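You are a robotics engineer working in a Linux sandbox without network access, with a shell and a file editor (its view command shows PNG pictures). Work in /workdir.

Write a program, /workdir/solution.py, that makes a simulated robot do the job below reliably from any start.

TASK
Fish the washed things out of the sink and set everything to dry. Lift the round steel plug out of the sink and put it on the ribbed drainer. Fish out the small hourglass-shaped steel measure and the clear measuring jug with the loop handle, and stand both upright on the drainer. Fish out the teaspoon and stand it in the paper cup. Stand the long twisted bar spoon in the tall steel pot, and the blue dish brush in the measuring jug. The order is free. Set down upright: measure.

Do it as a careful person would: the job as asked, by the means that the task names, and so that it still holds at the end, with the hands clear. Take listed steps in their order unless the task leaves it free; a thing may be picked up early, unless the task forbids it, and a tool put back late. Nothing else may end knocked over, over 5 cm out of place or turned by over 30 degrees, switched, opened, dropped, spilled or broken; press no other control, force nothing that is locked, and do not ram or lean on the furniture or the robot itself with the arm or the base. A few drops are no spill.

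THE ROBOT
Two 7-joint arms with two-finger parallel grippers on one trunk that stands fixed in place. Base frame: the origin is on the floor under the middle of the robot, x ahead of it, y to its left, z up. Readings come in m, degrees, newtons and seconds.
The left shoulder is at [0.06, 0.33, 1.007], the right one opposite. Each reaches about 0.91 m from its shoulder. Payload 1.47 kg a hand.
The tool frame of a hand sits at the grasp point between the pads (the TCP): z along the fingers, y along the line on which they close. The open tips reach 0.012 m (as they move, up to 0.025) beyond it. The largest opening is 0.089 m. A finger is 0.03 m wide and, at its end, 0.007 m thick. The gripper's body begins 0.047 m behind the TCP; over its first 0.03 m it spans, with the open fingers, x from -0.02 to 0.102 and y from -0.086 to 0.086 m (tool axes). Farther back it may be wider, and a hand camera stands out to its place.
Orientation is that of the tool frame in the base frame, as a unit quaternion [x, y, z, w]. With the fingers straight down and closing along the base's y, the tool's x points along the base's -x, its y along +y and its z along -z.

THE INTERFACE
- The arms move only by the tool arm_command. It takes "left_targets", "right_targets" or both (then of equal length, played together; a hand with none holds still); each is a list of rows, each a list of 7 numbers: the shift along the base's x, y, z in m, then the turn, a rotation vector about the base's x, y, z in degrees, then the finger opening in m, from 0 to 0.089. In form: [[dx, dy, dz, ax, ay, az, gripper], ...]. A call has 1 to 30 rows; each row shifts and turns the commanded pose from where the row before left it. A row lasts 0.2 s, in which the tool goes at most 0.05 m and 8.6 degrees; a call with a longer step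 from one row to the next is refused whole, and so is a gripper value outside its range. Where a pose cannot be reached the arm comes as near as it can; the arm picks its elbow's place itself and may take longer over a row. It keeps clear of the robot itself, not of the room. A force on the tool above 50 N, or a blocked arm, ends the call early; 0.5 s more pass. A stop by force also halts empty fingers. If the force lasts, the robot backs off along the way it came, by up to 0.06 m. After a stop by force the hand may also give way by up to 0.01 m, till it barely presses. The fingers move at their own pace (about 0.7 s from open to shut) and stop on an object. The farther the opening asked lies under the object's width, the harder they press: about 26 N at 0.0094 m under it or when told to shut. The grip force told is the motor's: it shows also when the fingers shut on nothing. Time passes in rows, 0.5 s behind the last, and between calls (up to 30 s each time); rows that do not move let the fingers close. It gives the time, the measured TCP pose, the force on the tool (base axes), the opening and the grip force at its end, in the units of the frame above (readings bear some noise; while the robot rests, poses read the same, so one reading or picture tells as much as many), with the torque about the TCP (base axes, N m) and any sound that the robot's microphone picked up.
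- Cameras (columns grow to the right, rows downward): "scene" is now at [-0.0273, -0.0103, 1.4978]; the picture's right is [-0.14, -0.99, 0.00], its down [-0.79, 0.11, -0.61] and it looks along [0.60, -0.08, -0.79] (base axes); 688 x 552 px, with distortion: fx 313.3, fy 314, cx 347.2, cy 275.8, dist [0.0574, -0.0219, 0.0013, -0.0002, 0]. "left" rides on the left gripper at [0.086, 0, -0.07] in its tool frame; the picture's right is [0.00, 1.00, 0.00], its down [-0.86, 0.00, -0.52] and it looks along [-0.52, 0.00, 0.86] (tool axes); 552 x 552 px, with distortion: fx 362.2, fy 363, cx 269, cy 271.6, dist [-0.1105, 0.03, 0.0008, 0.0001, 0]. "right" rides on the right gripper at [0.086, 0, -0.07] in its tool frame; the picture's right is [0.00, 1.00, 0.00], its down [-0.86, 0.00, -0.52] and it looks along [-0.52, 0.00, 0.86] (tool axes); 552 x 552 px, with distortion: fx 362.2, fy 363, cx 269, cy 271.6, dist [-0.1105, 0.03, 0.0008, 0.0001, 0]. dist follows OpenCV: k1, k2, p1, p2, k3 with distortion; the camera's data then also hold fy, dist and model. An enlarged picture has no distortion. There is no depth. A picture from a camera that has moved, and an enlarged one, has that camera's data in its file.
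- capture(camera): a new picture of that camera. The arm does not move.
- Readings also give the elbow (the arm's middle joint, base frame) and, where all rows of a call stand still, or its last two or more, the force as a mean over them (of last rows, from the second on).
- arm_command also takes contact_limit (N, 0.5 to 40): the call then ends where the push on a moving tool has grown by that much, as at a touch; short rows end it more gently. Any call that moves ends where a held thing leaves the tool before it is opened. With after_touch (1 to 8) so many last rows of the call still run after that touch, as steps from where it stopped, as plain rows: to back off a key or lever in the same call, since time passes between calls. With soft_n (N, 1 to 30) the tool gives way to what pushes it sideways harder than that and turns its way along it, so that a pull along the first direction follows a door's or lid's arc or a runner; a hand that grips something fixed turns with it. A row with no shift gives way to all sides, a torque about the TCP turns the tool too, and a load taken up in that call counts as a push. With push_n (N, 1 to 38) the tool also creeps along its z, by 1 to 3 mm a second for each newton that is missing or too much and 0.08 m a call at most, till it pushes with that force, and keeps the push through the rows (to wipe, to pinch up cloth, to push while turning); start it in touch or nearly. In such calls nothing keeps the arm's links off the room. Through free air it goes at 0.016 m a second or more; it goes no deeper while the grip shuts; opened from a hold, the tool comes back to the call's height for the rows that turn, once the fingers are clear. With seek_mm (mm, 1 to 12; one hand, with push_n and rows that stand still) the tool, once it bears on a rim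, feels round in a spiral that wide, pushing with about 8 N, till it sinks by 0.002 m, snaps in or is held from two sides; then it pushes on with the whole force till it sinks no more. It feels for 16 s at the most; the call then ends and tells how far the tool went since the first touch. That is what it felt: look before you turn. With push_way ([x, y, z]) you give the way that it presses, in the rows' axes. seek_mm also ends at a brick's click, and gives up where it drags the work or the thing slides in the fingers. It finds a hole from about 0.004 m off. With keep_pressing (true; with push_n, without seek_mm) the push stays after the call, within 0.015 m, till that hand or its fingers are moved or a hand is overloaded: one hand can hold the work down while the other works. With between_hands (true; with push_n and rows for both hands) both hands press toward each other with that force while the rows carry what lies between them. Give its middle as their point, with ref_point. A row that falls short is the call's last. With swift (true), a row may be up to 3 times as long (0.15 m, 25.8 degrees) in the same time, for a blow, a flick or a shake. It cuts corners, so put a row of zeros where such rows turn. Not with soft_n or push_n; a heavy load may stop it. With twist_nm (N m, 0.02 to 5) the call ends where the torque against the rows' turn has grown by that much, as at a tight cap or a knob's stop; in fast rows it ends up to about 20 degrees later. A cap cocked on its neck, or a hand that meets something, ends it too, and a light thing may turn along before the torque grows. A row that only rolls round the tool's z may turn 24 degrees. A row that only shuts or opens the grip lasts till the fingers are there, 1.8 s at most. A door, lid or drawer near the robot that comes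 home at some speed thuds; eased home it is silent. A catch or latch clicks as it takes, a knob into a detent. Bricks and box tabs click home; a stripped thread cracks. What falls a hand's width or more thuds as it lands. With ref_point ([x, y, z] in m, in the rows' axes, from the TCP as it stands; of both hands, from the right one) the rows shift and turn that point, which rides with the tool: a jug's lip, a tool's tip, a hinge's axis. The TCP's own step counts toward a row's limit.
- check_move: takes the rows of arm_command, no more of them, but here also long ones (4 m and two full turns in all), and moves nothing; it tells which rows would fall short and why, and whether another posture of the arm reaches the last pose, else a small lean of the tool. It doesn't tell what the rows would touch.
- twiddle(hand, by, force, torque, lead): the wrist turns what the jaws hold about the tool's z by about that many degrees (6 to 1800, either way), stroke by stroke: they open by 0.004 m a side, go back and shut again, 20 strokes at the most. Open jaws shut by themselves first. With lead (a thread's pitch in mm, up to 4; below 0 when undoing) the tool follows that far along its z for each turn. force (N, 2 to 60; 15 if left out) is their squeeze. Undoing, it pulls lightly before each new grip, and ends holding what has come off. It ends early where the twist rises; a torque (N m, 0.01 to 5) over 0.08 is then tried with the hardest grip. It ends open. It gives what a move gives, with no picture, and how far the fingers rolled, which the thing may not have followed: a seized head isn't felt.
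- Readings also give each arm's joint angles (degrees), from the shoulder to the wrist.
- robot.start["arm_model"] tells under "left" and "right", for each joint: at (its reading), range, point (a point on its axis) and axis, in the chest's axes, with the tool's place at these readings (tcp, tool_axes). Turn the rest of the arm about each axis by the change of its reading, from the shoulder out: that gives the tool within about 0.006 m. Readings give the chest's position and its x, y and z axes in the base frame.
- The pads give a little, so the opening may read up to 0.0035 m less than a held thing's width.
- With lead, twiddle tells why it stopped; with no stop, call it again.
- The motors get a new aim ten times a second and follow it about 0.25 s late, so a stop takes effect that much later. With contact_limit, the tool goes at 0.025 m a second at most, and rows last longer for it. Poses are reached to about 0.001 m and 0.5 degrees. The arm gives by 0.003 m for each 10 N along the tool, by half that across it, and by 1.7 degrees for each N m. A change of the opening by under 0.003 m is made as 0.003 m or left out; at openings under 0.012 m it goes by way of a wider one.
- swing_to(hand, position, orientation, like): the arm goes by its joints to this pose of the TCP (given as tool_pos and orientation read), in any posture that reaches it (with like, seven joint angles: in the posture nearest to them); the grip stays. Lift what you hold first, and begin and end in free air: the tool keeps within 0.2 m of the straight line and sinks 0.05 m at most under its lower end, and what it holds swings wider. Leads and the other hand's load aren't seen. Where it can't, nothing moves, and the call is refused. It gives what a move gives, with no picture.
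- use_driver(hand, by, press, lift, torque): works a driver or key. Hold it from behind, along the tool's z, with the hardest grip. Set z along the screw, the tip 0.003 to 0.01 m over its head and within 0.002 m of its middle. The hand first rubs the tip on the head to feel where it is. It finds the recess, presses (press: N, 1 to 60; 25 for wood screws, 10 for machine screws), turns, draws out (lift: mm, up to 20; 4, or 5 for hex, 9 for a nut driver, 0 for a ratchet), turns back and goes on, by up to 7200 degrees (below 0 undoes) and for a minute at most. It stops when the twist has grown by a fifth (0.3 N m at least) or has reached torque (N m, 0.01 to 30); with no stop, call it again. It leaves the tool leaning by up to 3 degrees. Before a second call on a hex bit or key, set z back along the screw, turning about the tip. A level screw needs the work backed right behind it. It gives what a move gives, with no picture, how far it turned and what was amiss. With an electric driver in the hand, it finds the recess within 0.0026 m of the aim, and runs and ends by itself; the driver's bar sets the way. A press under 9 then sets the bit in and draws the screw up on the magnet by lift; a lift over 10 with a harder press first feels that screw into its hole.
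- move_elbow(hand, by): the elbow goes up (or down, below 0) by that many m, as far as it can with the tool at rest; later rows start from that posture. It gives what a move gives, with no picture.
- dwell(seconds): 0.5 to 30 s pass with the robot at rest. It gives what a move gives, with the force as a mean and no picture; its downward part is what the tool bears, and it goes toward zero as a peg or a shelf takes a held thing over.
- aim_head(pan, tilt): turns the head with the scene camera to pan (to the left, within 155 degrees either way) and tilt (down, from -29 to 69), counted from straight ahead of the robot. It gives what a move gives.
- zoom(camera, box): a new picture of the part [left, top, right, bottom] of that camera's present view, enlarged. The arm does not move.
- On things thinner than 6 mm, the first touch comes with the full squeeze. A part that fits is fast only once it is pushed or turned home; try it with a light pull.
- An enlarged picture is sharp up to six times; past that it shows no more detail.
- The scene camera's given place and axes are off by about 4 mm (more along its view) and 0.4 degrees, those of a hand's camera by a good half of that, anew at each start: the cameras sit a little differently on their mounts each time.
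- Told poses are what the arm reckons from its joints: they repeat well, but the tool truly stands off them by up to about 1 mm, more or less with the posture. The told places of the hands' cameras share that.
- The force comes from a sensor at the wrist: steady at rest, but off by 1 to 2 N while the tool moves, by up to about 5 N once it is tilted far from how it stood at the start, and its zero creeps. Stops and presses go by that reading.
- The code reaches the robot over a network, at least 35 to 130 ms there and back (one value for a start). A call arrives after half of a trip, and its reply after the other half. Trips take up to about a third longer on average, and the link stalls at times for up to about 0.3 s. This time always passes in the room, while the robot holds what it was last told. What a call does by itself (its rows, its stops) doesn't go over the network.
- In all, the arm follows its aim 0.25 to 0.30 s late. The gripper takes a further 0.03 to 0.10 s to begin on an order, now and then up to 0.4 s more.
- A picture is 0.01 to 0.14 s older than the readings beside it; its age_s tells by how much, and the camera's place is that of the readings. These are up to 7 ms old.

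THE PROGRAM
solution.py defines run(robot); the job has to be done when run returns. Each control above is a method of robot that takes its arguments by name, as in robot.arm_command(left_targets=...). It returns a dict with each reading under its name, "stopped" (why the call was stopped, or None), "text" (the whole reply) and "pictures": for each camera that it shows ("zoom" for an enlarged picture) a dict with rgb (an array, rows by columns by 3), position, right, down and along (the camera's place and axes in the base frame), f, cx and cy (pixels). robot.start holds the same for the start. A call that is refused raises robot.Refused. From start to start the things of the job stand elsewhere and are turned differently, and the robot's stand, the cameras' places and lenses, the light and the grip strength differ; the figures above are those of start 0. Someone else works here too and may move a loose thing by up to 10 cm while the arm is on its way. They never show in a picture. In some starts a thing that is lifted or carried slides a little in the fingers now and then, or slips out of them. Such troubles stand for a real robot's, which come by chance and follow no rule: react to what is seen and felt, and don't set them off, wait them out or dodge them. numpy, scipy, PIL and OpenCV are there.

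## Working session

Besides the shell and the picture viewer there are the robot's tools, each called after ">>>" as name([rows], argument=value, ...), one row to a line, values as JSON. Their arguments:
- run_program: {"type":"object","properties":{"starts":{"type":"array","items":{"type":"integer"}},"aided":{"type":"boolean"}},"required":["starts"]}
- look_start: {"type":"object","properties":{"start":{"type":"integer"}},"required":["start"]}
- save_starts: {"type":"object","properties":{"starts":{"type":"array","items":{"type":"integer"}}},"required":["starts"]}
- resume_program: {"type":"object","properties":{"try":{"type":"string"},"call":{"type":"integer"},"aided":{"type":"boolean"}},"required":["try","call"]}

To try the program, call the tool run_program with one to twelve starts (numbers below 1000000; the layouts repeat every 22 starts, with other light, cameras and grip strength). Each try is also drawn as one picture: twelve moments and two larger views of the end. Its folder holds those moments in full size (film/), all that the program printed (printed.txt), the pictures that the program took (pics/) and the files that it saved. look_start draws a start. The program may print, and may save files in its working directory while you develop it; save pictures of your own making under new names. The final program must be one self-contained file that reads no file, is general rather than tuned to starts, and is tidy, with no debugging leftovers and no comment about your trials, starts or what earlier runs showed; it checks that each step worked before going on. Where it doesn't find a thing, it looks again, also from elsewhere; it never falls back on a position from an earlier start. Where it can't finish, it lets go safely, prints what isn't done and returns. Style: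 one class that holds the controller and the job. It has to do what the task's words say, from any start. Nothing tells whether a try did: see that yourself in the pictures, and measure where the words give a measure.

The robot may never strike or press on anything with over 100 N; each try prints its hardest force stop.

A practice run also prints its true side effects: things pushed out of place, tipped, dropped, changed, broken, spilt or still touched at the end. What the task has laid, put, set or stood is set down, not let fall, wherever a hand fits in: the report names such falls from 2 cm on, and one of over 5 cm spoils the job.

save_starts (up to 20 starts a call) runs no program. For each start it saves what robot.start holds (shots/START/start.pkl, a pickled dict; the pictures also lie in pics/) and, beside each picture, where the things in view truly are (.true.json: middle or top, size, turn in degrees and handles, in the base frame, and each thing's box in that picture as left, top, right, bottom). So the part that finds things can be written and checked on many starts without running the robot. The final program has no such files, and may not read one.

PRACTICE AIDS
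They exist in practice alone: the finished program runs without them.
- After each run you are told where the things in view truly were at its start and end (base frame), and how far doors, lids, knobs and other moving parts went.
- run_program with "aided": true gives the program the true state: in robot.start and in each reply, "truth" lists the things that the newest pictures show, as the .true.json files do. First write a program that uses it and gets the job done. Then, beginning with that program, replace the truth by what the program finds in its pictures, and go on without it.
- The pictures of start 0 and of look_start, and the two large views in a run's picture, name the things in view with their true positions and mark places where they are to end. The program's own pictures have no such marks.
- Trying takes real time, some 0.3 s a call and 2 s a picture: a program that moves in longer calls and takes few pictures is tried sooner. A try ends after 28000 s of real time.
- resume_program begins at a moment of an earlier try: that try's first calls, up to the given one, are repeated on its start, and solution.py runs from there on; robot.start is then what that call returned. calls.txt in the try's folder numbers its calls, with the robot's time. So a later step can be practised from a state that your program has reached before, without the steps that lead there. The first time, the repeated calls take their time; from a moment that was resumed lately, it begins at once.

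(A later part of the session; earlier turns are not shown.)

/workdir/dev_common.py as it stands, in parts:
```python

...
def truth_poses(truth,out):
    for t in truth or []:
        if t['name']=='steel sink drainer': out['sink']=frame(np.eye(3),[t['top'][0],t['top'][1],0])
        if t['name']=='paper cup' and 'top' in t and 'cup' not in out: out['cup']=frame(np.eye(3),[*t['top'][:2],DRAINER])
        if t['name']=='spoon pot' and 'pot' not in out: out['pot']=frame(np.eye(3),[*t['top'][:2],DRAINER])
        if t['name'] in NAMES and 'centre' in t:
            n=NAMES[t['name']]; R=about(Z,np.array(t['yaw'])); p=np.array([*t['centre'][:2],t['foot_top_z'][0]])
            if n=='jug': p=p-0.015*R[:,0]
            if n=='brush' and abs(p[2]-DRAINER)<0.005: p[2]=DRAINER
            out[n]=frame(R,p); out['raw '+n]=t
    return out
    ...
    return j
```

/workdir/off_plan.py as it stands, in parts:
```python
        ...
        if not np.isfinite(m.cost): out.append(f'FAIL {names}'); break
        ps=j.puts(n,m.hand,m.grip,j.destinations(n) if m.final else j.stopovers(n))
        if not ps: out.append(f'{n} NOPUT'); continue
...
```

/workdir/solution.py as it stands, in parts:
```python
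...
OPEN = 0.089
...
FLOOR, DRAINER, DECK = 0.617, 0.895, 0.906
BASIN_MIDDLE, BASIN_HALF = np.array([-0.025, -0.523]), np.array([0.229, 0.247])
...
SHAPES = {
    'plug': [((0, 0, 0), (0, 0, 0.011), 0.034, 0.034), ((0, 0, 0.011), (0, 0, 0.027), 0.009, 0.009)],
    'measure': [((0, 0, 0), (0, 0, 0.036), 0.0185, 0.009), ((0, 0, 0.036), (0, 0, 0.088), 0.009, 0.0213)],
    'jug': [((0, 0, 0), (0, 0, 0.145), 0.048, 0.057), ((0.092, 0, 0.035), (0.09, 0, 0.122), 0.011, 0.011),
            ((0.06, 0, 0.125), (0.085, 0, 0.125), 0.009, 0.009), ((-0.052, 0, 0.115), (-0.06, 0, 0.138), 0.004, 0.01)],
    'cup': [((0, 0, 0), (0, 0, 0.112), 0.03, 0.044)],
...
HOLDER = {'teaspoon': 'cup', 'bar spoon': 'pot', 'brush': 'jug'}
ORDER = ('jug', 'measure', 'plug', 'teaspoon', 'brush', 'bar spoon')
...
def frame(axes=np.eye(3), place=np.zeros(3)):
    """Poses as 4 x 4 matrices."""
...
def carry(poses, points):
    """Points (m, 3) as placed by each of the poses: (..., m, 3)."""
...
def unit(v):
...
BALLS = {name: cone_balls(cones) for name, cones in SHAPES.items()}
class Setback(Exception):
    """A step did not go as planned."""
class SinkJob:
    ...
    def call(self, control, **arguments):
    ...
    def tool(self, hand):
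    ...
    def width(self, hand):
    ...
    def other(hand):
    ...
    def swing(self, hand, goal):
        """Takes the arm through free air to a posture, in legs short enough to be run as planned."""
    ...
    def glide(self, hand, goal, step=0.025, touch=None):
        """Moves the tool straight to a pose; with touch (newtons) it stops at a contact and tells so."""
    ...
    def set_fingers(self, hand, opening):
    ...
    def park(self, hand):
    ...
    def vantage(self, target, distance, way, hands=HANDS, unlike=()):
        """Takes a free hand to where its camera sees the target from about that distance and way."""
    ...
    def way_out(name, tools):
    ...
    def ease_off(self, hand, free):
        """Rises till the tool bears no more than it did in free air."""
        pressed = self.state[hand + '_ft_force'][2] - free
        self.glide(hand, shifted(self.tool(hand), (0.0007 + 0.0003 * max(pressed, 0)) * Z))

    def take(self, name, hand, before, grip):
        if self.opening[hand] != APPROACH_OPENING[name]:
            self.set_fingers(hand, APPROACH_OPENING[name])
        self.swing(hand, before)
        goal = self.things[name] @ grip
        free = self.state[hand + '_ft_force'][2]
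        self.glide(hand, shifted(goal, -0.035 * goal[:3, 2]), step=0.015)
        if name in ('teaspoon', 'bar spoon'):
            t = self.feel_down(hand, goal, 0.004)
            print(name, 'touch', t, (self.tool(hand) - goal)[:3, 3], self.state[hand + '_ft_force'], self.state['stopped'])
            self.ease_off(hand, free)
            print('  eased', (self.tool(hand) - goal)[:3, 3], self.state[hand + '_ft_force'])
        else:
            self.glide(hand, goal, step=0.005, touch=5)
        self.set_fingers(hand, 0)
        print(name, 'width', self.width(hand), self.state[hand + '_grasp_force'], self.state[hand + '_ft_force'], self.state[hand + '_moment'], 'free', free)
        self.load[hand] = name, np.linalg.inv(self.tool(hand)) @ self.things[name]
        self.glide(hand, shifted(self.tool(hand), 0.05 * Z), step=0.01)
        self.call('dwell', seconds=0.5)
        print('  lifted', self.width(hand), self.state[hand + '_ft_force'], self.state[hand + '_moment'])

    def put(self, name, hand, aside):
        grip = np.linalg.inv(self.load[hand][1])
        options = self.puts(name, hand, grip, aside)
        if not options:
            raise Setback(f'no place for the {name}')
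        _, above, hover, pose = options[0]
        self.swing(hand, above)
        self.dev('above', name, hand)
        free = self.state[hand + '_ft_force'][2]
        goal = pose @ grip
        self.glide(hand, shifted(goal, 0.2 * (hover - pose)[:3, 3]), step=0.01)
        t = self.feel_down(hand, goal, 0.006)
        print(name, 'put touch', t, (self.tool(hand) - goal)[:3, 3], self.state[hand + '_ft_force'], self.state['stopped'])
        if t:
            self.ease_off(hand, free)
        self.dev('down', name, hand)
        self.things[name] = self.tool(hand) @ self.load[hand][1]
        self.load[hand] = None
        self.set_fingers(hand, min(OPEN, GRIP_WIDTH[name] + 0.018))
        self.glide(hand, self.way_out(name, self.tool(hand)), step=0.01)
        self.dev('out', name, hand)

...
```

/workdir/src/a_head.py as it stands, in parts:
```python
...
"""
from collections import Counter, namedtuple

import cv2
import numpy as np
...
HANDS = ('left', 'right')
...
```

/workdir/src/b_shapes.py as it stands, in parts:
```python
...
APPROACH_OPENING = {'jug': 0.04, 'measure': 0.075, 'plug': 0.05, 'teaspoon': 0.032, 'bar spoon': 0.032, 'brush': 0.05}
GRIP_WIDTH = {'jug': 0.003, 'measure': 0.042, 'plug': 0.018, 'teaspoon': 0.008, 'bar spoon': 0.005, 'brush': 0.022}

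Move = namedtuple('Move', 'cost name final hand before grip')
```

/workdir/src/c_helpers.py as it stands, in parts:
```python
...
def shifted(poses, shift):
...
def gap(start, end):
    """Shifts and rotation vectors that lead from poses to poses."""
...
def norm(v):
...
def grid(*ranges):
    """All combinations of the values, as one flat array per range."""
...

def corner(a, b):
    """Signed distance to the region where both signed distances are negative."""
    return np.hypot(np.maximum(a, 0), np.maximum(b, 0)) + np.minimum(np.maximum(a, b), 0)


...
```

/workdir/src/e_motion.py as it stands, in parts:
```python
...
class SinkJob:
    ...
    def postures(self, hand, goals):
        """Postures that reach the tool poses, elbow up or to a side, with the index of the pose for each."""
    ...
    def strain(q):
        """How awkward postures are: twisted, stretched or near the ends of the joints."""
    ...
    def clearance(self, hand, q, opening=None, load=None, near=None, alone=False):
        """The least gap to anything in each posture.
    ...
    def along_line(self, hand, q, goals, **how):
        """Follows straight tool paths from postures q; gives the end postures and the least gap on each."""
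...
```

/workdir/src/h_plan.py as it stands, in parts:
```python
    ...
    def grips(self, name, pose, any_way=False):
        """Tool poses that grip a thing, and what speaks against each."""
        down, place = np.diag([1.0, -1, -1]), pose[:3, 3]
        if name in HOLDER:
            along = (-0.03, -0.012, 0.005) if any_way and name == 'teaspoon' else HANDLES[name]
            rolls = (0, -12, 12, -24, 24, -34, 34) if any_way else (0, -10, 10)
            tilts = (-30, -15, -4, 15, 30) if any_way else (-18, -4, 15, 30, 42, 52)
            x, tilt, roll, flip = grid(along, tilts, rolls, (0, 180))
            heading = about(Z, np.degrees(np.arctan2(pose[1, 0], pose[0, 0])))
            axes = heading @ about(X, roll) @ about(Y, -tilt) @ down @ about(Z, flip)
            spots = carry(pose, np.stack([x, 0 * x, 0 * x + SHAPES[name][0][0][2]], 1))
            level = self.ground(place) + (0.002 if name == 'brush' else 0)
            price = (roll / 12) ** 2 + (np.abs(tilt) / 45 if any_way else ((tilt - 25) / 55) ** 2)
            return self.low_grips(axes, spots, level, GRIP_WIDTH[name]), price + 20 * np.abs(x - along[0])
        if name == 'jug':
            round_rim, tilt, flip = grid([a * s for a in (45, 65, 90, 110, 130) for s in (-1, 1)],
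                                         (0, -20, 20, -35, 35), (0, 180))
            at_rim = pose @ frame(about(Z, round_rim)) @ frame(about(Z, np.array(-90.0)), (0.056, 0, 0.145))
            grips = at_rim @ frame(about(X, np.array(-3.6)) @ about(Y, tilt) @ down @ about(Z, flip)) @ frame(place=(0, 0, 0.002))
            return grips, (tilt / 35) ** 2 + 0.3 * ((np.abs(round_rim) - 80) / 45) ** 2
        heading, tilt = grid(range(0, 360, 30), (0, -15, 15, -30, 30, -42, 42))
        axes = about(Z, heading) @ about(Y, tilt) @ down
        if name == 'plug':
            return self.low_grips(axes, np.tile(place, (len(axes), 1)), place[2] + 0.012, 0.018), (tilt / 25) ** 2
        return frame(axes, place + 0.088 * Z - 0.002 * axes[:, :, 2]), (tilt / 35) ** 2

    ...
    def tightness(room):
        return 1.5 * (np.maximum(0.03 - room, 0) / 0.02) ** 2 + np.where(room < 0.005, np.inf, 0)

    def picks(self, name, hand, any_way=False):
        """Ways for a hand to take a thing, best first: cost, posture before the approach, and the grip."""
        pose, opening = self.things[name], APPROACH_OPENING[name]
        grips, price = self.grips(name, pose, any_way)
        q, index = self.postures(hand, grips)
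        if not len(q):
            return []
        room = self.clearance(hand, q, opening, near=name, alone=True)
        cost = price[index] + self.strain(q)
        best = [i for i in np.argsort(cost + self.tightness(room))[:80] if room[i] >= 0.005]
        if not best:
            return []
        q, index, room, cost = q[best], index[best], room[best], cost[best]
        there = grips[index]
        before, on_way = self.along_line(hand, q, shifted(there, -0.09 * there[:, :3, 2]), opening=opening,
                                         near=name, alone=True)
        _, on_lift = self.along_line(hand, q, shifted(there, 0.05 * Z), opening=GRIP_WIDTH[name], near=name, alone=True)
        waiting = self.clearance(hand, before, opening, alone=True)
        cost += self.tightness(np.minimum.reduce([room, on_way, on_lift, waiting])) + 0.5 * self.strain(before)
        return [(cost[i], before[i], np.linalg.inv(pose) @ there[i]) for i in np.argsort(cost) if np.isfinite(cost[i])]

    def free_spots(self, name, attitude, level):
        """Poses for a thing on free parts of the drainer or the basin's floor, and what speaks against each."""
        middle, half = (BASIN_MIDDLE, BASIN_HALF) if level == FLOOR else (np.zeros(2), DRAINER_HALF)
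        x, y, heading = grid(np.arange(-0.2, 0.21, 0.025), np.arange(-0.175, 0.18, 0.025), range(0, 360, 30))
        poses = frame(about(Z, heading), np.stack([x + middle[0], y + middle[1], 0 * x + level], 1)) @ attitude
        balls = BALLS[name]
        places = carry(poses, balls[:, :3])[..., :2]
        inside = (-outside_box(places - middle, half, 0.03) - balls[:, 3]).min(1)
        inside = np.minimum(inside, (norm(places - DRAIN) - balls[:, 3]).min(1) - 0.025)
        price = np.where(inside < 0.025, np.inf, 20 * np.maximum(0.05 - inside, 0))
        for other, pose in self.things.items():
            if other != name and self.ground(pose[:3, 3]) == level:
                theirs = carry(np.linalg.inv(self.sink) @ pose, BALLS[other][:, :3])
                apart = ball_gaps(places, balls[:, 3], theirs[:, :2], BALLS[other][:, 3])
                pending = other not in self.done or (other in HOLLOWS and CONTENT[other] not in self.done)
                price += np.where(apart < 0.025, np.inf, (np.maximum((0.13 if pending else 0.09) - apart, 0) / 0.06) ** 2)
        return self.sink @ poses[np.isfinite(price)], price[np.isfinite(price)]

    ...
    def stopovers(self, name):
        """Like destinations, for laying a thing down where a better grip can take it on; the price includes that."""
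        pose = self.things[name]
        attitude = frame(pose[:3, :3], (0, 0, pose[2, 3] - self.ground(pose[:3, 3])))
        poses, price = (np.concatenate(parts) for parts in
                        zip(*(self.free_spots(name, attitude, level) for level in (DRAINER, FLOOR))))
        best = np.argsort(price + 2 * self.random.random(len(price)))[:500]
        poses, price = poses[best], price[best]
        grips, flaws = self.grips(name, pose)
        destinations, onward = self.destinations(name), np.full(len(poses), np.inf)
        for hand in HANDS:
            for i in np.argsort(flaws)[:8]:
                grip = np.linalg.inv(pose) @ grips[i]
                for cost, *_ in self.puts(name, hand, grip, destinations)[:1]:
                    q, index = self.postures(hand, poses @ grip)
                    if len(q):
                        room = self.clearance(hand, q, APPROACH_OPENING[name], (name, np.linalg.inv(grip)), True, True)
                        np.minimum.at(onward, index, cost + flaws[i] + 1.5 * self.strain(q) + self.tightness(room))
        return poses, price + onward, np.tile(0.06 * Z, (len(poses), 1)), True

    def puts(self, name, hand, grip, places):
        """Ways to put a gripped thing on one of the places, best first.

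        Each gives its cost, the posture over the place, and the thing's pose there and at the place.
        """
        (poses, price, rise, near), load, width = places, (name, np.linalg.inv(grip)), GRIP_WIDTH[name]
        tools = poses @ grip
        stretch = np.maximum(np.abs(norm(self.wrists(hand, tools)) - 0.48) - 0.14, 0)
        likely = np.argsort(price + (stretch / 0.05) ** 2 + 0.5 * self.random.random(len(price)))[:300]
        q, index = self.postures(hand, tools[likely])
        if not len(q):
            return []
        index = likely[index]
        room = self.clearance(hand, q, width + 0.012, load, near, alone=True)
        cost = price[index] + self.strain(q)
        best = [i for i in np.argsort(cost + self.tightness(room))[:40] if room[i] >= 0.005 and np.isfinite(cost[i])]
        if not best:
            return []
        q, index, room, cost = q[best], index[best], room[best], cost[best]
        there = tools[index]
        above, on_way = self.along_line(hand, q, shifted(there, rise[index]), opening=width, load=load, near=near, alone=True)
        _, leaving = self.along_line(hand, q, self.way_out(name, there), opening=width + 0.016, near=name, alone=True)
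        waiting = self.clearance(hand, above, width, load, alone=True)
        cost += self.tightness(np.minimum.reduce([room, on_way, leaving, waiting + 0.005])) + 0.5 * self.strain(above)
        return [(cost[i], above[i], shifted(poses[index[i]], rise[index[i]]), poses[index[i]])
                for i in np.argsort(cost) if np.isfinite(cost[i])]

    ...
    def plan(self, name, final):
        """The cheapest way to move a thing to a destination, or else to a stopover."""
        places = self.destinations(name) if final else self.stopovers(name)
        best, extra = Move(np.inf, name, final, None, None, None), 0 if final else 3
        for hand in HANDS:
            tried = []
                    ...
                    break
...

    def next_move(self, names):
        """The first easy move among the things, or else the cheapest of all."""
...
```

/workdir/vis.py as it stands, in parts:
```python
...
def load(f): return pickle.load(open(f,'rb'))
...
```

```bash
cd /workdir; python - <<'EOF'
s=open('src/h_plan.py').read()
a=s.index("    def picks("); b=s.index("    def free_spots")
s=s[:a]+'''    def picks(self, name, hand, grips, price):
        """Ways for a hand to come to the grips, best first: cost, posture before the approach, and which grip."""
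        opening = APPROACH_OPENING[name]
        q, index = self.postures(hand, grips)
        if not len(q):
            return []
        room = self.clearance(hand, q, opening, near=name, alone=True)
        cost = price[index] + self.strain(q)
        best = cheapest(cost + self.tightness(room), 80)
        if not len(best):
            return []
        q, index, room, cost = q[best], index[best], room[best], cost[best]
        there = grips[index]
        before, on_way = self.along_line(hand, q, shifted(there, -0.09 * there[:, :3, 2]), opening=opening,
                                         near=name, alone=True)
        _, on_lift = self.along_line(hand, q, shifted(there, 0.05 * Z), opening=GRIP_WIDTH[name], near=name, alone=True)
        waiting = self.clearance(hand, before, opening, alone=True)
        cost += self.tightness(np.minimum.reduce([room, on_way, on_lift, waiting])) + 0.5 * self.strain(before)
        return [(cost[i], before[i], index[i]) for i in cheapest(cost)]

'''+s[b:]
a=s.index("        best = np.argsort(price + 2 *"); b=s.index("    def puts(")
s=s[:a]+'''        best = cheapest(price + 2 * self.random.random(len(price)), 500)
        poses, price, onward = poses[best], price[best], np.full(len(best), np.inf)
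        grips, flaws = self.grips(name, pose)
        destinations = self.destinations(name)
        del self.things[name]
        for hand, i in product(HANDS, cheapest(flaws + 0.3 * self.random.random(len(flaws)), 10)):
            grip = np.linalg.inv(pose) @ grips[i]
            for putting, *_ in self.puts(name, hand, grip, destinations)[:1]:
                for cost, _, spot in self.picks(name, hand, poses @ grip, price):
                    onward[spot] = min(onward[spot], cost + flaws[i] + putting)
        self.things[name] = pose
        return poses, onward, np.tile(0.06 * Z, (len(poses), 1)), True

'''+s[b:]
s=s.replace("likely = np.argsort(price + (stretch / 0.05) ** 2 + 0.5 * self.random.random(len(price)))[:300]","likely = cheapest(price + (stretch / 0.05) ** 2 + 0.5 * self.random.random(len(price)), 300)")
s=s.replace('''        best = [i for i in np.argsort(cost + self.tightness(room))[:40] if room[i] >= 0.005 and np.isfinite(cost[i])]
        if not best:''','''        best = cheapest(cost + self.tightness(room), 40)
        if not len(best):''')
s=s.replace('''        return [(cost[i], above[i], shifted(poses[index[i]], rise[index[i]]), poses[index[i]])
                for i in np.argsort(cost) if np.isfinite(cost[i])]''','''        return [(cost[i], above[i], shifted(poses[index[i]], rise[index[i]]), poses[index[i]]) for i in cheapest(cost)]''')
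a=s.index("        best, extra = Move("); b=s.index("    def next_move")
s=s[:a]+'''        grips, price = self.grips(name, self.things[name], not final)
        best = Move(np.inf, name, final, None, None, None, places)
        for hand in HANDS:
            tried = []
            for cost, before, index in self.picks(name, hand, grips, price + (0 if final else 3)):
                grip = np.linalg.inv(self.things[name]) @ grips[index]
                if cost >= best.cost or len(tried) == 10:
                    break
                if all(norm(gap(grip, other)[1]) > 0.15 for other in tried):
                    tried.append(grip)
                    for putting, *_ in self.puts(name, hand, grip, places)[:1]:
                        if cost + putting < best.cost:
                            best = Move(cost + putting, name, final, hand, before, grip, places)
        return best

'''+s[b:]
s=s.replace("np.where(room < 0.005, np.inf, 0)","np.where(room < 0.001, np.inf, 1000 * np.maximum(0.005 - room, 0))")
s=s.replace('''        heading, tilt = grid(range(0, 360, 30), (0, -15, 15, -30, 30, -42, 42))
''','''        heading, tilt, back = grid(range(0, 360, 30), (0, -15, 15, -30, 30, -42, 42),
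                                   (0.002,) if name == 'plug' else (0.002, 0.011))
''').replace("place + 0.088 * Z - 0.002 * axes[:, :, 2]), (tilt / 35) ** 2","place + 0.088 * Z - back[:, None] * axes[:, :, 2]), (tilt / 35) ** 2 + 60 * (back - 0.002)")
open('src/h_plan.py','w').write(s)
s=open('src/c_helpers.py').read()
s=s.replace('''def corner(a, b):''','''def cheapest(cost, count=None):
    """Indices of the least finite costs, least first."""
    order = np.argsort(cost)[:count]
    return order[np.isfinite(cost[order])]


def corner(a, b):''')
open('src/c_helpers.py','w').write(s)
s=open('src/a_head.py').read()
s=s.replace("namedtuple\n","namedtuple\nfrom itertools import product\n",1)
open('src/a_head.py','w').write(s)
s=open('src/b_shapes.py').read()
s=s.replace("before grip'","before grip places'")
open('src/b_shapes.py','w').write(s)
s=open('off_plan.py').read()
s=s.replace("j.destinations(n) if m.final else j.stopovers(n)","m.places")
open('off_plan.py','w').write(s)
EOF
export OMP_NUM_THREADS=1; (timeout 570 python off_plan.py 0 1 2 3 4 5 6 7 8 9 10 > /tmp/o1.txt 2>&1 &); timeout 570 python off_plan.py 11 12 13 14 15 16 17 18 19 20 21 > /tmp/o2.txt 2>&1; sleep 5; cat /tmp/o1.txt /tmp/o2.txt
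```

```text
0 jug:r 1.7/1.3 t20>20 2s | meas:r 1.4/1.2 t15>15 3s | brus:l 1.1/0.1 t11>70 4s | plug:r 4.4/4.4 t0>0 1s | bar :l 1.3/0.0 t31>37 3s | teas:r*B 5.6/2.3 t15>15 10s | teas:r 2.2/2.2 t30>38 2s
1 jug:l 3.0/3.0 t4>4 1s | meas:l 1.1/0.4 t30>30 2s | plug:l 5.0/2.0 t30>30 1s | brus:r 1.4/0.1 t52>60 1s | bar :l 0.0/0.0 t30>37 1s | teas:r*B 11.0/2.3 t24>24 9s | teas:r 2.2/2.2 t30>38 2s
2 jug:l 1.5/1.1 t20>20 4s | meas:l 0.2/0.0 t15>15 5s | plug:l 1.9/1.7 t0>0 4s | teas:r 2.9/2.2 t30>38 3s | brus:l 0.4/0.1 t4>70 1s | bar :r 0.1/0.0 t30>46 1s
3 jug:r 3.7/2.6 t35>35 1s | meas:l 2.7/0.9 t30>30 2s | plug:l 4.1/2.7 t15>15 1s | brus:l 0.2/0.1 t30>36 1s | bar :l 0.4/0.0 t30>46 1s | teas:r*B 8.5/2.8 t13>13 5s | teas:l 2.7/2.4 t4>72 1s
4 jug:r 2.8/2.8 t4>4 1s | plug:l 3.7/0.3 t30>30 2s | teas:r 4.5/2.8 t4>70 2s | meas:r 4.8/1.8 t42>42 1s | brus:l 0.6/0.1 t4>70 1s | bar :l 1.0/0.0 t18>52 1s
5 meas:r 0.8/0.6 t15>15 3s | plug:r 4.4/4.4 t0>0 1s | bar :l 0.8/0.0 t15>52 1s | jug:r*B 5.5/2.5 t4>4 4s | jug:l 2.2/2.2 t4>4 2s | brus:l 0.3/0.1 t30>36 2s | teas:r*B 6.0/2.3 t15>15 8s | teas:r 2.2/2.2 t30>38 2s
6 jug:l 2.8/2.8 t4>4 2s | meas:l 1.4/0.3 t30>30 1s | plug:l 3.2/3.2 t0>0 2s | teas:l 2.6/2.3 t4>72 2s | brus:l 0.2/0.1 t30>36 1s | bar :r 0.9/0.0 t42>52 1s
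7 meas:l 3.8/0.1 t30>30 1s | plug:l 1.0/0.9 t0>0 3s | teas:r 2.2/2.2 t30>38 4s | bar :r 1.1/0.0 t42>35 1s | jug:r*B 7.2/4.2 t4>4 5s | jug:l 4.3/4.1 t4>4 1s | brus:l 0.6/0.3 t4>109 0s
8 jug:l 1.4/0.2 t35>35 1s | meas:l 0.8/0.6 t15>15 3s | brus:l 0.4/0.1 t4>70 2s | plug:r 2.2/2.2 t0>0 1s | bar :r 0.4/0.1 t30>63 2s | teas:l*D 6.3/2.4 t30>30 8s | teas:l 2.3/2.1 t30>38 3s
9 jug:r 1.4/1.0 t20>20 1s | meas:r 3.1/0.4 t30>30 1s | plug:r 2.0/2.0 t0>0 2s | teas:r 3.6/2.7 t31>43 2s | brus:l 0.4/0.1 t4>70 2s | bar :r 0.1/0.0 t30>37 1s
11 meas:l 1.0/0.6 t15>15 2s | plug:l 5.0/0.8 t30>30 1s | teas:r 3.7/2.4 t4>72 3s | bar :r 2.4/0.0 t52>44 1s | jug:r*B 4.0/1.0 t4>4 7s | jug:l 0.9/0.9 t4>4 2s | brus:l 0.2/0.1 t30>36 1s
12 meas:l 0.5/0.0 t15>15 3s | plug:l 0.9/0.3 t15>15 2s | teas:r 2.2/2.2 t30>38 4s | bar :r 0.1/0.1 t30>63 1s | jug:r 1.4/1.3 t4>4 1s | brus:l 0.4/0.1 t4>70 1s
13 jug:r 3.7/3.3 t20>20 1s | meas:l 0.1/0.1 t0>0 3s | plug:r 3.6/3.6 t0>0 3s | brus:r 1.2/0.4 t18>51 2s | bar :l 0.0/0.0 t30>37 1s | teas:r*D 8.0/2.6 t32>32 10s | teas:r 2.4/2.2 t30>38 4s
14 jug:l 0.9/0.3 t20>20 1s | meas:l 1.7/0.5 t30>30 2s | plug:r 4.2/4.2 t0>0 2s | brus:l 0.9/0.8 t15>84 1s | bar :l 0.8/0.0 t15>52 1s | teas:r*B 7.9/2.6 t19>19 9s | teas:r 2.5/2.5 t30>42 3s
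15 jug:r 2.6/2.1 t20>20 1s | meas:r 2.8/2.6 t15>15 2s | teas:r 3.9/3.8 t15>51 2s | brus:l 0.6/0.5 t30>82 1s | bar :l 0.7/0.0 t42>35 1s | plug:r*B 8.1/5.1 t0>0 3s | plug:l 4.1/0.2 t0>0 1s
16 meas:r 1.2/1.0 t15>15 3s | bar :l 0.7/0.0 t30>37 3s | plug:r 3.6/3.2 t15>15 1s | jug:r*B 5.6/2.5 t4>4 5s | jug:l 1.9/1.2 t20>20 1s | brus:l 0.4/0.4 t15>51 1s | teas:r*B 8.8/5.1 t15>15 6s | teas:r 2.7/2.4 t4>72 1s
17 jug:r 3.2/2.8 t20>20 1s | meas:r 1.7/0.8 t30>30 1s | plug:r 3.1/3.1 t0>0 2s | brus:l 0.4/0.1 t4>70 1s | bar :l 0.4/0.0 t30>37 0s | teas:r*D 12.4/2.3 t28>28 8s | teas:l 2.2/2.2 t30>38 2s
18 meas:l 0.3/0.1 t15>15 4s | plug:r 2.6/2.6 t0>0 2s | bar :r 1.6/0.1 t4>71 2s | jug:r 2.5/2.5 t4>4 1s | brus:l 0.4/0.1 t4>70 2s | teas:l*D 16.2/2.5 t34>34 7s | teas:l 2.3/2.1 t30>38 2s
19 jug:r 1.1/1.1 t4>4 2s | meas:l 0.9/0.6 t15>15 1s | teas:r 4.0/3.0 t11>77 2s | brus:l 1.1/0.1 t11>70 1s | plug:l 3.1/0.1 t30>30 1s | bar :l 0.9/0.2 t18>107 0s
20 jug:r 2.2/1.8 t20>20 1s | meas:l 2.8/0.1 t30>30 1s | plug:r 2.7/2.7 t0>0 2s | teas:r 4.1/3.2 t11>77 1s | brus:l 0.7/0.2 t4>116 1s | bar :l 0.1/0.0 t15>52 1s
21 jug:r 2.9/2.9 t4>4 2s | meas:l 0.4/0.3 t15>15 3s | teas:r 3.8/3.0 t30>49 2s | brus:l 0.5/0.1 t4>70 1s | bar :r 1.1/0.1 t18>52 1s | plug:r 2.1/2.1 t0>0 1s
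```

```bash
cd /workdir; df -h . | tail -1; cat /tmp/o1.txt | tail -2; cat vis.py e4.py; cat start0/pics/000_left.json; python -c "
import pickle
s=pickle.load(open('shots/2/start.pkl','rb'))
for k,v in s['pictures'].items(): print(k,{a:(b if a!='rgb' else b.shape) for a,b in v.items()})
"
```

```text
/dev/vda        252G  1.7G   80G   2% /
9 jug:r 1.4/1.0 t20>20 1s | meas:r 3.1/0.4 t30>30 1s | plug:r 2.0/2.0 t0>0 2s | teas:r 3.6/2.7 t31>43 2s | brus:l 0.4/0.1 t4>70 2s | bar :r 0.1/0.0 t30>37 1s
10 jug:l 1.7/1.3 t20>20 4s | plug:l 4.7/1.1 t30>30 2s | brus:l 0.5/0.3 t4>109 3s | bar :l 0.1/0.0 t15>52 2s | meas:r 2.2/0.0 t42>42 1s | teas:l*D 6.6/2.7 t15>15 5s | teas:l 2.2/2.2 t30>38 2s
import numpy as np, cv2, pickle
def project(pic,P):
    v=np.asarray(P,float)-pic['position']
    z=v@pic['along']; z=np.where(z>1e-3,z,1e-3)
    x=v@pic['right']/z; y=v@pic['down']/z
    if pic.get('dist') is not None:
        k1,k2,p1,p2,k3=pic['dist']; r2=np.minimum(x*x+y*y,3.0)
        g=1+k1*r2+k2*r2*r2+k3*r2**3
        x,y=x*g+2*p1*x*y+p2*(r2+2*x*x),y*g+p1*(r2+2*y*y)+2*p2*x*y
    return np.stack([pic['cx']+pic['f']*x,pic['cy']+pic.get('fy',pic['f'])*y],-1)
def ray(pic,uv):
    uv=np.array(uv,float).reshape(-1,1,2)
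    K=np.array([[pic['f'],0,pic['cx']],[0,pic.get('fy',pic['f']),pic['cy']],[0,0,1]])
    n=cv2.undistortPoints(uv,K,np.array(pic.get('dist',np.zeros(5)),float)).reshape(-1,2)
    return n[:,:1]*pic['right']+n[:,1:]*pic['down']+pic['along']
def onplane(pic,uv,z):
    d=ray(pic,uv); return pic['position']+d*((z-pic['position'][2])/d[:,2:])
def rect(pic,c,hx,hy,z,res):
    xs=np.arange(hx,-hx,-res); ys=np.arange(hy,-hy,-res)
    X,Y=np.meshgrid(c[0]+xs,c[1]+ys,indexing='ij')
    uv=project(pic,np.stack([X,Y,np.full_like(X,z)],-1)).astype(np.float32)
    return cv2.remap(pic['rgb'],uv[...,0],uv[...,1],cv2.INTER_CUBIC)
def grid(im,hx,hy,res,step=0.05):
    im=im.copy()
    for k in range(-20,21):
        r=int(round((hx-k*step)/res)); c=int(round((hy-k*step)/res))
        if 0<=r<im.shape[0]:
            im[r,::6]=(255,255,0); cv2.putText(im,'%.2f'%(k*step),(2,r-2),0,0.4,(0,255,0),1)
        if 0<=c<im.shape[1]:
            im[::6,c]=(255,255,0); cv2.putText(im,'%.2f'%(k*step),(c+2,12),0,0.4,(0,255,0),1)
    return im
def load(f): return pickle.load(open(f,'rb'))
def show(im,f='v/a.png'): cv2.imwrite(f,im[...,::-1] if im.ndim==3 else im)
def project(pic,P):
    v=np.asarray(P,float)-pic['position']; z=v@pic['along']
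    x=v@pic['right']/z; y=v@pic['down']/z
    k1,k2,p1,p2,k3=pic['dist']; r2=x*x+y*y; g=1+k1*r2+k2*r2*r2
    return np.array([pic['cx']+pic['f']*x*g,pic['cy']+pic['fy']*y*g])
def run(robot):
    j=SinkJob(robot); T=truth_poses(robot.start['truth'],{})
    def save(name,p): pickle.dump(dict(pic=p,state={k:v for k,v in j.state.items() if k not in('pictures','text')},truth=T),open(name+'.pkl','wb'))
    t0=time.time()
    for h in HANDS: j.park(h)
    r=j.call('capture',camera='scene'); truth_poses(r['truth'],T); save('scene',r['pictures']['scene'])
    j.sink=T['sink']; j.things={n:T[n] for n in SHAPES if n in T}
    def shot(name,target,dist,way,size):
        h=j.vantage(np.array(target),dist,way)
        print(name,h,np.round(np.degrees(j.joints(h))) if h else None,round(time.time()-t0,1),j.state['time_s'])
        if h is None: return
        pic=j.call('capture',camera=h)['pictures'][h]; uv=project(pic,target); d=np.linalg.norm(pic['position']-target); s=max(46,size/d*pic['f'])
        save(name+'_full',pic)
        try: save(name,j.call('zoom',camera=h,box=[int(max(0,uv[0]-s)),int(max(0,uv[1]-s)),int(min(551,uv[0]+s)),int(min(551,uv[1]+s))])['pictures']['zoom'])
        except Setback as e: print(e)
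    for n,size,z in (('teaspoon',0.085,0.005),('brush',0.14,0.02),('bar spoon',0.16,0.0),('plug',0.05,0.012),('measure',0.06,0.045),('jug',0.12,0.07),('cup',0.08,0.06),('pot',0.08,0.06)):
        P=T[n]; c=P[:3,3]+Z*z
        mid=T['sink'][:3,3]+([0,-0.523,0] if c[2]<0.8 else [-0.3,0,0])
        side=P[:3,1]*np.sign((mid-c)@P[:3,1]) if n not in('plug','measure','cup','pot') else unit((mid-c)*[1,1,0]+[0,0.02,0])
        shot(n.replace(' ','')+'_top',c,0.3,Z,size)
        shot(n.replace(' ','')+'_side',c,0.25,side*(2.2 if c[2]>0.8 else 1.3)+Z,size)
    D=T['sink'][:3,3]
    shot('tap',D+[0.2,-0.433,1.0],0.4,[-0.3,1,0.4],0.15)
    shot('deck',D+[-0.25,-0.25,0.9],0.3,[0.2,1,0.7],0.12)
    shot('deck2',D+[-0.25,-0.25,0.9],0.3,[0,0,1],0.12)
{"position": [0.3001, 0.0619, 1.1889], "right": [-0.0014, 1.0, -0.0001], "down": [0.8558, 0.0012, 0.5173], "along": [0.5173, 0.0006, -0.8558], "f": 362.2, "cx": 269.0, "cy": 271.6, "fy": 363.0, "dist": [-0.1105, 0.03, 0.0008, 0.0001, 0], "model": "radial", "age_s": 0.04}scene {'position': array([-0.0299,  0.0113,  1.4948]), 'right': array([ 0.1558, -0.9878,  0.    ]), 'down': array([-0.8073, -0.1273, -0.5762]), 'along': array([ 0.5692,  0.0898, -0.8173]), 'f': 324.9, 'cx': 347.2, 'cy': 275.8, 'fy': 325.6, 'dist': array([ 0.0574, -0.0219,  0.0013, -0.0002,  0.    ]), 'model': 'radial', 'age_s': 0.016, 'rgb': (552, 688, 3)}
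right {'position': array([ 0.3025, -0.0493,  1.2701]), 'right': array([-7.0e-04,  1.0e+00, -2.4e-03]), 'down': array([0.856 , 0.0019, 0.5171]), 'along': array([ 0.5171, -0.0017, -0.856 ]), 'f': 362.2, 'cx': 269.0, 'cy': 271.6, 'fy': 363.0, 'dist': array([-1.105e-01,  3.000e-02,  8.000e-04,  1.000e-04,  0.000e+00]), 'model': 'radial', 'age_s': 0.033, 'rgb': (552, 552, 3)}
left {'position': array([0.2545, 0.1932, 1.2491]), 'right': array([ 2.0e-04,  1.0e+00, -2.8e-03]), 'down': array([0.8561, 0.0012, 0.5169]), 'along': array([ 0.5169, -0.0025, -0.8561]), 'f': 362.2, 'cx': 269.0, 'cy': 271.6, 'fy': 363.0, 'dist': array([-1.105e-01,  3.000e-02,  8.000e-04,  1.000e-04,  0.000e+00]), 'model': 'radial', 'age_s': 0.032, 'rgb': (552, 552, 3)}
```

```bash
cd /workdir; cat > src/j_job.py <<'EOF'

    # ---------------------------------------------------------------- handling

    def feel_down(self, hand, goal, beyond):
        """Goes to just over a pose, then down till it touches, at most so far beyond; tells if it touched."""
        if self.glide(hand, shifted(goal, 0.006 * Z), step=0.005, touch=5):
            return True
        return self.glide(hand, shifted(goal, -beyond * Z), step=0.001, touch=3)
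EOF
cat > e7.py <<'EOF'
def project(pic,P):
    v=np.asarray(P,float)-pic['position']; z=np.maximum(v@pic['along'],0.01)
    x=v@pic['right']/z; y=v@pic['down']/z
    k1,k2,p1,p2,k3=pic['dist']; r2=np.minimum(x*x+y*y,2); g=1+k1*r2+k2*r2*r2
    return np.stack([pic['cx']+pic['f']*x*g,pic['cy']+pic['fy']*y*g],-1)
class Dev(SinkJob):
    def setup(self):
        self.T={}; self.n=0; self.cams={}; self.index=[]; self.t0=time.time()
        for c,p in self.robot.start['pictures'].items(): self.note(c,p)
        truth_poses(self.robot.start['truth'],self.T); self.last={k[4:]:v for k,v in self.T.items() if k.startswith('raw ')}
    def note(self,c,p):
        p={k:v for k,v in p.items() if k!='rgb'}|{'size':p['rgb'].shape[1::-1]}
        if c in HANDS: p['mount']=np.linalg.inv(self.tool(c))@frame(np.transpose([p['right'],p['down'],p['along']]),p['position'])
        self.cams[c]=p
    def cam(self,c):
        p=self.cams[c]
        if c in HANDS:
            M=self.tool(c)@p['mount']; p=p|dict(right=M[:3,0],down=M[:3,1],along=M[:3,2],position=M[:3,3])
        return p
    def shot(self,tag,c,box=None):
        r=self.call('capture',camera=c) if box is None else self.call('zoom',camera=c,box=box)
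        p=r['pictures'][c if box is None else 'zoom']
        if box is None: self.note(c,p)
        N=truth_poses(r['truth'],{}); self.T.update(N)
        for k,t in N.items():
            if k.startswith('raw '):
                n=k[4:]; o=self.last.get(n); self.last[n]=t
                held=[h for h in HANDS if self.load[h] and self.load[h][0]==n]
                if o and not held and n!=self.busy and (norm(np.subtract(o['centre'],t['centre']))>0.004 or abs(o['tilt']-t['tilt'])>8):
                    print('!! MOVED',n,'seen at',tag,self.state['time_s'],o['centre'],o['yaw'],o['tilt'],'->',t['centre'],t['yaw'],t['tilt'],'tools',[self.tool(h)[:3,3] for h in HANDS])
        d={k:v for k,v in p.items() if k!='rgb'}
        cv2.imwrite(f'd{self.n:03d}.png',p['rgb'][...,::-1])
        self.index.append(dict(n=self.n,tag=tag,cam=c,zoom=box is not None,pic=d,state={k:v for k,v in self.state.items() if k not in('pictures','text','truth')},T=dict(self.T),seen=[k[4:] for k in N if k.startswith('raw ')],things=dict(self.things),load=dict(self.load),opening=dict(self.opening),done=set(self.done)))
        self.n+=1; pickle.dump(self.index,open('index.pkl','wb'))
        return N
    def zoom_on(self,tag,c,points,least=92):
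        p=self.cam(c); uv=project(p,points); size=np.array(p['size']); lo,hi=uv.min(0),uv.max(0)
        half=np.minimum(np.maximum(((hi-lo)/size).max(),least/552),1)*size/2; mid=np.clip((lo+hi)/2,half,size-half)
        if half[0]>0.4*size[0]: return self.shot(tag,c)
        return self.shot(tag,c,[int(v) for v in (*(mid-half),*(mid+half))])
    def around(self,name,pose,pad):
        P=carry(pose,BALLS[name][:,:3]); return np.vstack([P+pad*s*a for s in(-1,1) for a in np.eye(3)])
    def survey(self,tag):
        D=self.sink[:3,3]
        for region,mid,ways,dist in (('basin',D+[*BASIN_MIDDLE,FLOOR],[(-0.15,0.3,1),(0.05,-0.3,1)],0.47),('drainer',D+[0,0,DRAINER],[(-0.3,-0.3,1),(-0.3,0.3,1)],0.47)):
            if tag=='end' and region=='basin': continue
            for k,way in enumerate(ways):
                h=self.vantage(mid,dist,way)
                if not h: print('no vantage',region,k); continue
                self.shot(f'{tag} {region} {k}',h)
                for sx in (-1,1):
                    for sy in (-1,1):
                        self.zoom_on(f'{tag} {region} {k} tile',h,np.array([mid+[sx*a,sy*b,0] for a in(-0.01,0.24) for b in (-0.01,0.24)]))
        for h in HANDS: self.park(h)
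        self.head_views(tag)
    def head_views(self,tag):
        D=self.sink[:3,3]
        self.shot(tag+' head','scene')
        for region,mid in (('basin',D+[*BASIN_MIDDLE,FLOOR]),('drainer',D+[0,0,DRAINER])):
            self.zoom_on(f'{tag} head {region}','scene',np.array([mid+[a,b,c] for a in(-0.24,0.24) for b in (-0.24,0.24) for c in (0,0.13)]))
    def sync(self,skip=()):
        for n in SHAPES:
            if n in self.T and n not in skip and not(n in HOLDER and n in self.done): self.things[n]=self.T[n]
    def tell(self,tag,name,hand):
        P=self.tool(hand)@self.load[hand][1] if self.load[hand] else self.things[name]; t=self.last[name]
        c=P[:3,3]+P[:3,:3]@{'jug':[0.015,0,0.0725],'measure':[0,0,0.044],'plug':[0,0,0.0135],'teaspoon':[0,0,0.007],'bar spoon':[0,0,0.0035],'brush':[0,0,0.0195]}[name]
        e=(np.array(t['centre'])-c)@self.tool(hand)[:3,:3]
        print('!! ' if norm(e)>0.006 else '   ',tag,name,'err(tool mm)',np.round(e*1000),'tilt',t['tilt'],'exp %.0f'%np.degrees(np.arccos(np.clip(P[2,2],-1,1))),'z',t['foot_top_z'],'w',self.width(hand),'t',self.state['time_s'])
    def do(self,m):
        name,hand=m.name,m.hand; other=self.other(hand)
        self.park(other)
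        self.set_fingers(hand,APPROACH_OPENING[name]); self.swing(hand,m.before)
        old=self.things[name]
        for tag,back in (('pre',0.035),('close',None)):
            self.shot(f'{tag} {name}',hand)
            if tag=='pre': self.zoom_on(f'{tag} {name} zoom',hand,self.around(name,old,0.015)); self.zoom_on(f'{tag} {name} head','scene',self.around(name,old,0.1))
            self.sync()
            if norm(gap(old,self.things[name])[0])>0.012:
                self.glide(hand,shifted(self.tool(hand),0.04*Z)); raise Setback('moved')
            goal=self.things[name]@m.grip
            if back: self.glide(hand,shifted(goal,-back*goal[:3,2]),step=0.015)
        self.busy=name
        free=self.state[hand+'_ft_force'][2]
        t=self.feel_down(hand,goal,0.004) if name in('teaspoon','bar spoon') else self.glide(hand,goal,step=0.005,touch=5)
        print('    touch',t,np.round((self.tool(hand)-goal)[:3,3]*1000,1),self.state[hand+'_ft_force'],free)
        self.set_fingers(hand,0)
        print('    width',self.width(hand),self.state[hand+'_grasp_force'],self.state[hand+'_ft_force'])
        self.load[hand]=name,np.linalg.inv(self.tool(hand))@self.things[name]
        self.glide(hand,shifted(self.tool(hand),0.05*Z),step=0.01)
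        self.shot(f'lifted {name}',hand); self.tell('lifted',name,hand)
        grip=np.linalg.inv(self.load[hand][1]); places=m.places
        for k in range(3):
            options=self.puts(name,hand,grip,places)
            if not options: raise Setback('no place')
            _,above,hover,pose=options[0]
            self.swing(hand,above)
            pts=np.vstack([self.around(name,hover,0.02),self.around(name,pose,0.05)])
            self.shot(f'above {name} own',hand); self.zoom_on(f'above {name} head','scene',pts); self.tell('above',name,hand)
            side=self.tool(hand)[:3,1]*[1,1,0]; mid=pts.mean(0); side=unit(side)*np.sign(side@(self.arms[other]['point'][0]-mid))
            h=self.vantage(mid,0.45,side+0.8*Z,[other])
            if h: self.zoom_on(f'above {name} other',h,pts); self.tell('above2',name,hand); self.park(h)
            else: print('    no second view')
            was=dict(self.things); self.sync([name])
            if all(norm(gap(was[n],self.things[n])[0])<0.004 for n in was): break
            places=self.destinations(name) if m.final else places
        goal=pose@grip
        t=self.glide(hand,shifted(goal,0.2*(hover-pose)[:3,3]),step=0.01,touch=5) or self.feel_down(hand,goal,0.002 if name=='teaspoon' and m.final else 0.008)
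        print('    put touch',t,np.round((self.tool(hand)-goal)[:3,3]*1000,1),self.state[hand+'_ft_force'])
        self.zoom_on(f'down {name} head','scene',self.around(name,pose,0.04)); self.tell('down',name,hand)
        self.things[name]=self.tool(hand)@self.load[hand][1]; self.load[hand]=None
        self.set_fingers(hand,min(OPEN,GRIP_WIDTH[name]+0.018))
        self.glide(hand,self.way_out(name,self.tool(hand)),step=0.01)
        self.shot(f'out {name} own',hand); self.zoom_on(f'out {name} head','scene',self.around(name,pose,0.04)); self.tell('out',name,hand)
        if m.final: self.done.add(name)
        else: self.laid_aside[name]+=1
        self.busy=None; self.sync()
def run(robot):
    np.set_printoptions(precision=3,suppress=True,linewidth=200)
    j=Dev(robot); j.busy=None; j.setup()
    for h in HANDS: j.park(h)
    j.shot('first','scene')
    if 'sink' not in j.T: j.T['sink']=frame(np.eye(3),[0.631,0.32,0]); print('sink assumed')
    j.sink=j.T['sink']; j.sync(); j.survey('survey'); j.sink=j.T['sink']; j.sync()
    for k in range(12):
        names=[n for n in ORDER if n not in j.done and (n not in HOLDER or HOLDER[n] in j.done)]
        if not names: break
        m=j.next_move(names); print('==',m.name,m.hand,m.final,round(m.cost,1),'t',j.state['time_s'],'real',round(time.time()-j.t0))
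        if not np.isfinite(m.cost): break
        try: j.do(m)
        except Setback as e:
            print('!! SETBACK',m.name,e,'t',j.state['time_s'],j.tool(m.hand)[:3,3],'w',j.width(m.hand),j.state.get('sound'),j.state['text'][-300:] if 'moved' not in str(e) else '')
            if 'moved' in str(e): continue
            if j.load[m.hand] and 'left the tool' not in str(e): break
            j.load[m.hand]=None; j.call('dwell',seconds=1.0); j.shot('lost '+m.name,m.hand); j.shot('lost '+m.name,'scene'); print('   now',j.last[m.name]); j.busy=None; j.sync()
            try:
                j.set_fingers(m.hand,0.05); j.survey('again'); j.sync(); print('   now',j.last[m.name])
            except Setback as e: print('!!',e); break
            if j.last[m.name]['tilt']>20 and m.name not in HOLDER: j.done.add(m.name)
    try: j.survey('end')
    except Setback as e: print('!!',e)
    print('end',j.state['time_s'],'real',round(time.time()-j.t0))
    for n in HOLDER: print('   ',n,j.last[n]['centre'],j.last[n]['tilt'],j.last[n]['foot_top_z'],j.last[HOLDER[n]]['centre'])
EOF
cat src/[a-j]_*.py dev_common.py e7.py > solution.py
```

```text
(no output)
```

>>> run_program(starts=[2], aided=true)

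```text
start 2: the program ran to its end; ended at 329 s after 245 calls; force stops 0; side effects: none; picture: runs/010_start2/film.png
truly, at the start (base frame, m): plug middle [0.538, -0.195, 0.63], turned -94.0 degrees; steel sink drainer top [0.531, 0.32, 0.895], turned -90.0 degrees; spirit measure middle [0.579, -0.107, 0.661], turned -137.0 degrees; bar spoon middle [0.31, 0.25, 0.899], turned 90.0 degrees; teaspoon middle [0.376, -0.106, 0.624], turned 106.0 degrees; paper cup top [0.544, 0.274, 0.9], turned 89.0 degrees; measuring jug middle [0.444, -0.357, 0.689], turned -49.0 degrees; dish brush middle [0.67, 0.478, 0.915], turned 129.0 degrees; jug top [0.434, -0.346, 0.621], turned -49.0 degrees; steel pot middle [0.513, 0.124, 0.96], turned 59.0 degrees; paper cup middle [0.544, 0.274, 0.951], turned 89.0 degrees; steel sink hot tap head middle [0.796, -0.113, 1.073], turned to 0.0 degrees (shut 0.0, open 85.0)
truly, at the end (base frame, m): plug middle [0.706, 0.27, 0.908], turned -30.0 degrees; steel sink drainer top [0.531, 0.32, 0.895], turned -90.0 degrees; spirit measure middle [0.706, 0.172, 0.939], turned 150.0 degrees; bar spoon middle [0.482, 0.142, 1.026], turned -31.0 degrees; teaspoon middle [0.548, 0.282, 0.961], turned -122.0 degrees; paper cup top [0.544, 0.274, 0.9], turned 89.0 degrees; measuring jug middle [0.443, 0.455, 0.967], turned 152.0 degrees; dish brush middle [0.442, 0.478, 1.016], turned -61.0 degrees; jug top [0.456, 0.448, 0.899], turned 152.0 degrees
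truly, parts that move: steel sink hot tap head turns from 0 (shut) to 85 (open) degrees: 0 at the start, 0 to 0 on the way, 0 at the end; steel sink cold tap head turns from 0 (shut) to 85 (open) degrees: 0 at the start, 0 to 0 on the way, 0 at the end
ug err(tool mm) [ 1. -0. -0.] tilt 0 exp 0 z [0.955, 0.982] w 0.0207 t 147.0
    put touch True [ 0.1 -0.7 -0.1] [0.1, -0.2, 0.6]
    down plug err(tool mm) [ 1. -0. -1.] tilt 0 exp 0 z [0.895, 0.922] w 0.0207 t 157.4
    out plug err(tool mm) [ 1. -0.  0.] tilt 0 exp 0 z [0.895, 0.922] w 0.0352 t 160.9
== teaspoon right True 2.9 t 160.9 real 425
    touch True [-0.9 -0.1  0.3] [0.2, 0.1, 0.4] 0.1
    width 0.0085 22.9 [-0.4, 0.3, 1.1]
    lifted teaspoon err(tool mm) [-1.  1. -0.] tilt 4 exp 0 z [0.665, 0.682] w 0.0085 t 182.3
    above teaspoon err(tool mm) [-1.  1.  0.] tilt 68 exp 68 z [1.04, 1.175] w 0.0085 t 191.1
    above2 teaspoon err(tool mm) [-0.  0.  0.] tilt 68 exp 68 z [1.04, 1.175] w 0.0085 t 195.4
    put touch False [-0.1  0.1 -0.3] [0.5, 0.5, 1.5]
    down teaspoon err(tool mm) [-0.  0.  0.] tilt 69 exp 69 z [0.897, 1.032] w 0.0085 t 207.5
    out teaspoon err(tool mm) [-3. -0.  2.] tilt 63 exp 69 z [0.895, 1.027] w 0.0255 t 212.2
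== brush left True 0.4 t 212.2 real 546
    touch False [-0.1 -0.6 -0.1] [-0.3, -0.5, 0.0] 0.1
    width 0.0253 22.9 [-0.4, -0.6, 0.2]
    lifted brush err(tool mm) [ 0.  1. -0.] tilt 6 exp 0 z [0.942, 0.986] w 0.0253 t 229.5
    above brush err(tool mm) [ 1.  2. -0.] tilt 66 exp 66 z [1.074, 1.321] w 0.0253 t 236.4
    above2 brush err(tool mm) [ 0.  2. -0.] tilt 66 exp 66 z [1.074, 1.321] w 0.0253 t 241.9
    put touch True [-0.5  0.3 -3.8] [-0.5, -0.1, -0.3]
    down brush err(tool mm) [1. 1. 0.] tilt 66 exp 66 z [0.895, 1.142] w 0.0253 t 258.6
!!  out brush err(tool mm) [1. 2. 7.] tilt 63 exp 66 z [0.895, 1.138] w 0.04 t 262.1
== bar spoon right True 0.1 t 262.1 real 666
    touch True [ 0.5 -0.3  0.2] [-0.2, 0.6, 0.7] 0.3
    width 0.0044 21.1 [0.0, 0.4, 0.4]
    lifted bar spoon err(tool mm) [0. 1. 0.] tilt 0 exp 0 z [0.944, 0.952] w 0.0044 t 283.6
    above bar spoon err(tool mm) [1. 1. 0.] tilt 74 exp 74 z [1.056, 1.333] w 0.0039 t 290.1
    above2 bar spoon err(tool mm) [ 0.  1. -0.] tilt 74 exp 74 z [1.056, 1.332] w 0.0039 t 294.3
    put touch True [ 0.3  0.  -2.3] [0.1, 0.5, -0.2]
    down bar spoon err(tool mm) [ 0. -0. -0.] tilt 74 exp 74 z [0.895, 1.169] w 0.0039 t 307.5
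!!  out bar spoon err(tool mm) [1. 4. 6.] tilt 70 exp 74 z [0.893, 1.159] w 0.0228 t 311.2
end 328.8 real 837
    teaspoon [0.548, 0.282, 0.961] 63 [0.895, 1.027] [0.544, 0.274, 0.951]
    bar spoon [0.482, 0.142, 1.026] 70 [0.893, 1.159] [0.513, 0.124, 0.96]
    brush [0.442, 0.478, 1.016] 63 [0.895, 1.138] [0.443, 0.455, 0.967]
```

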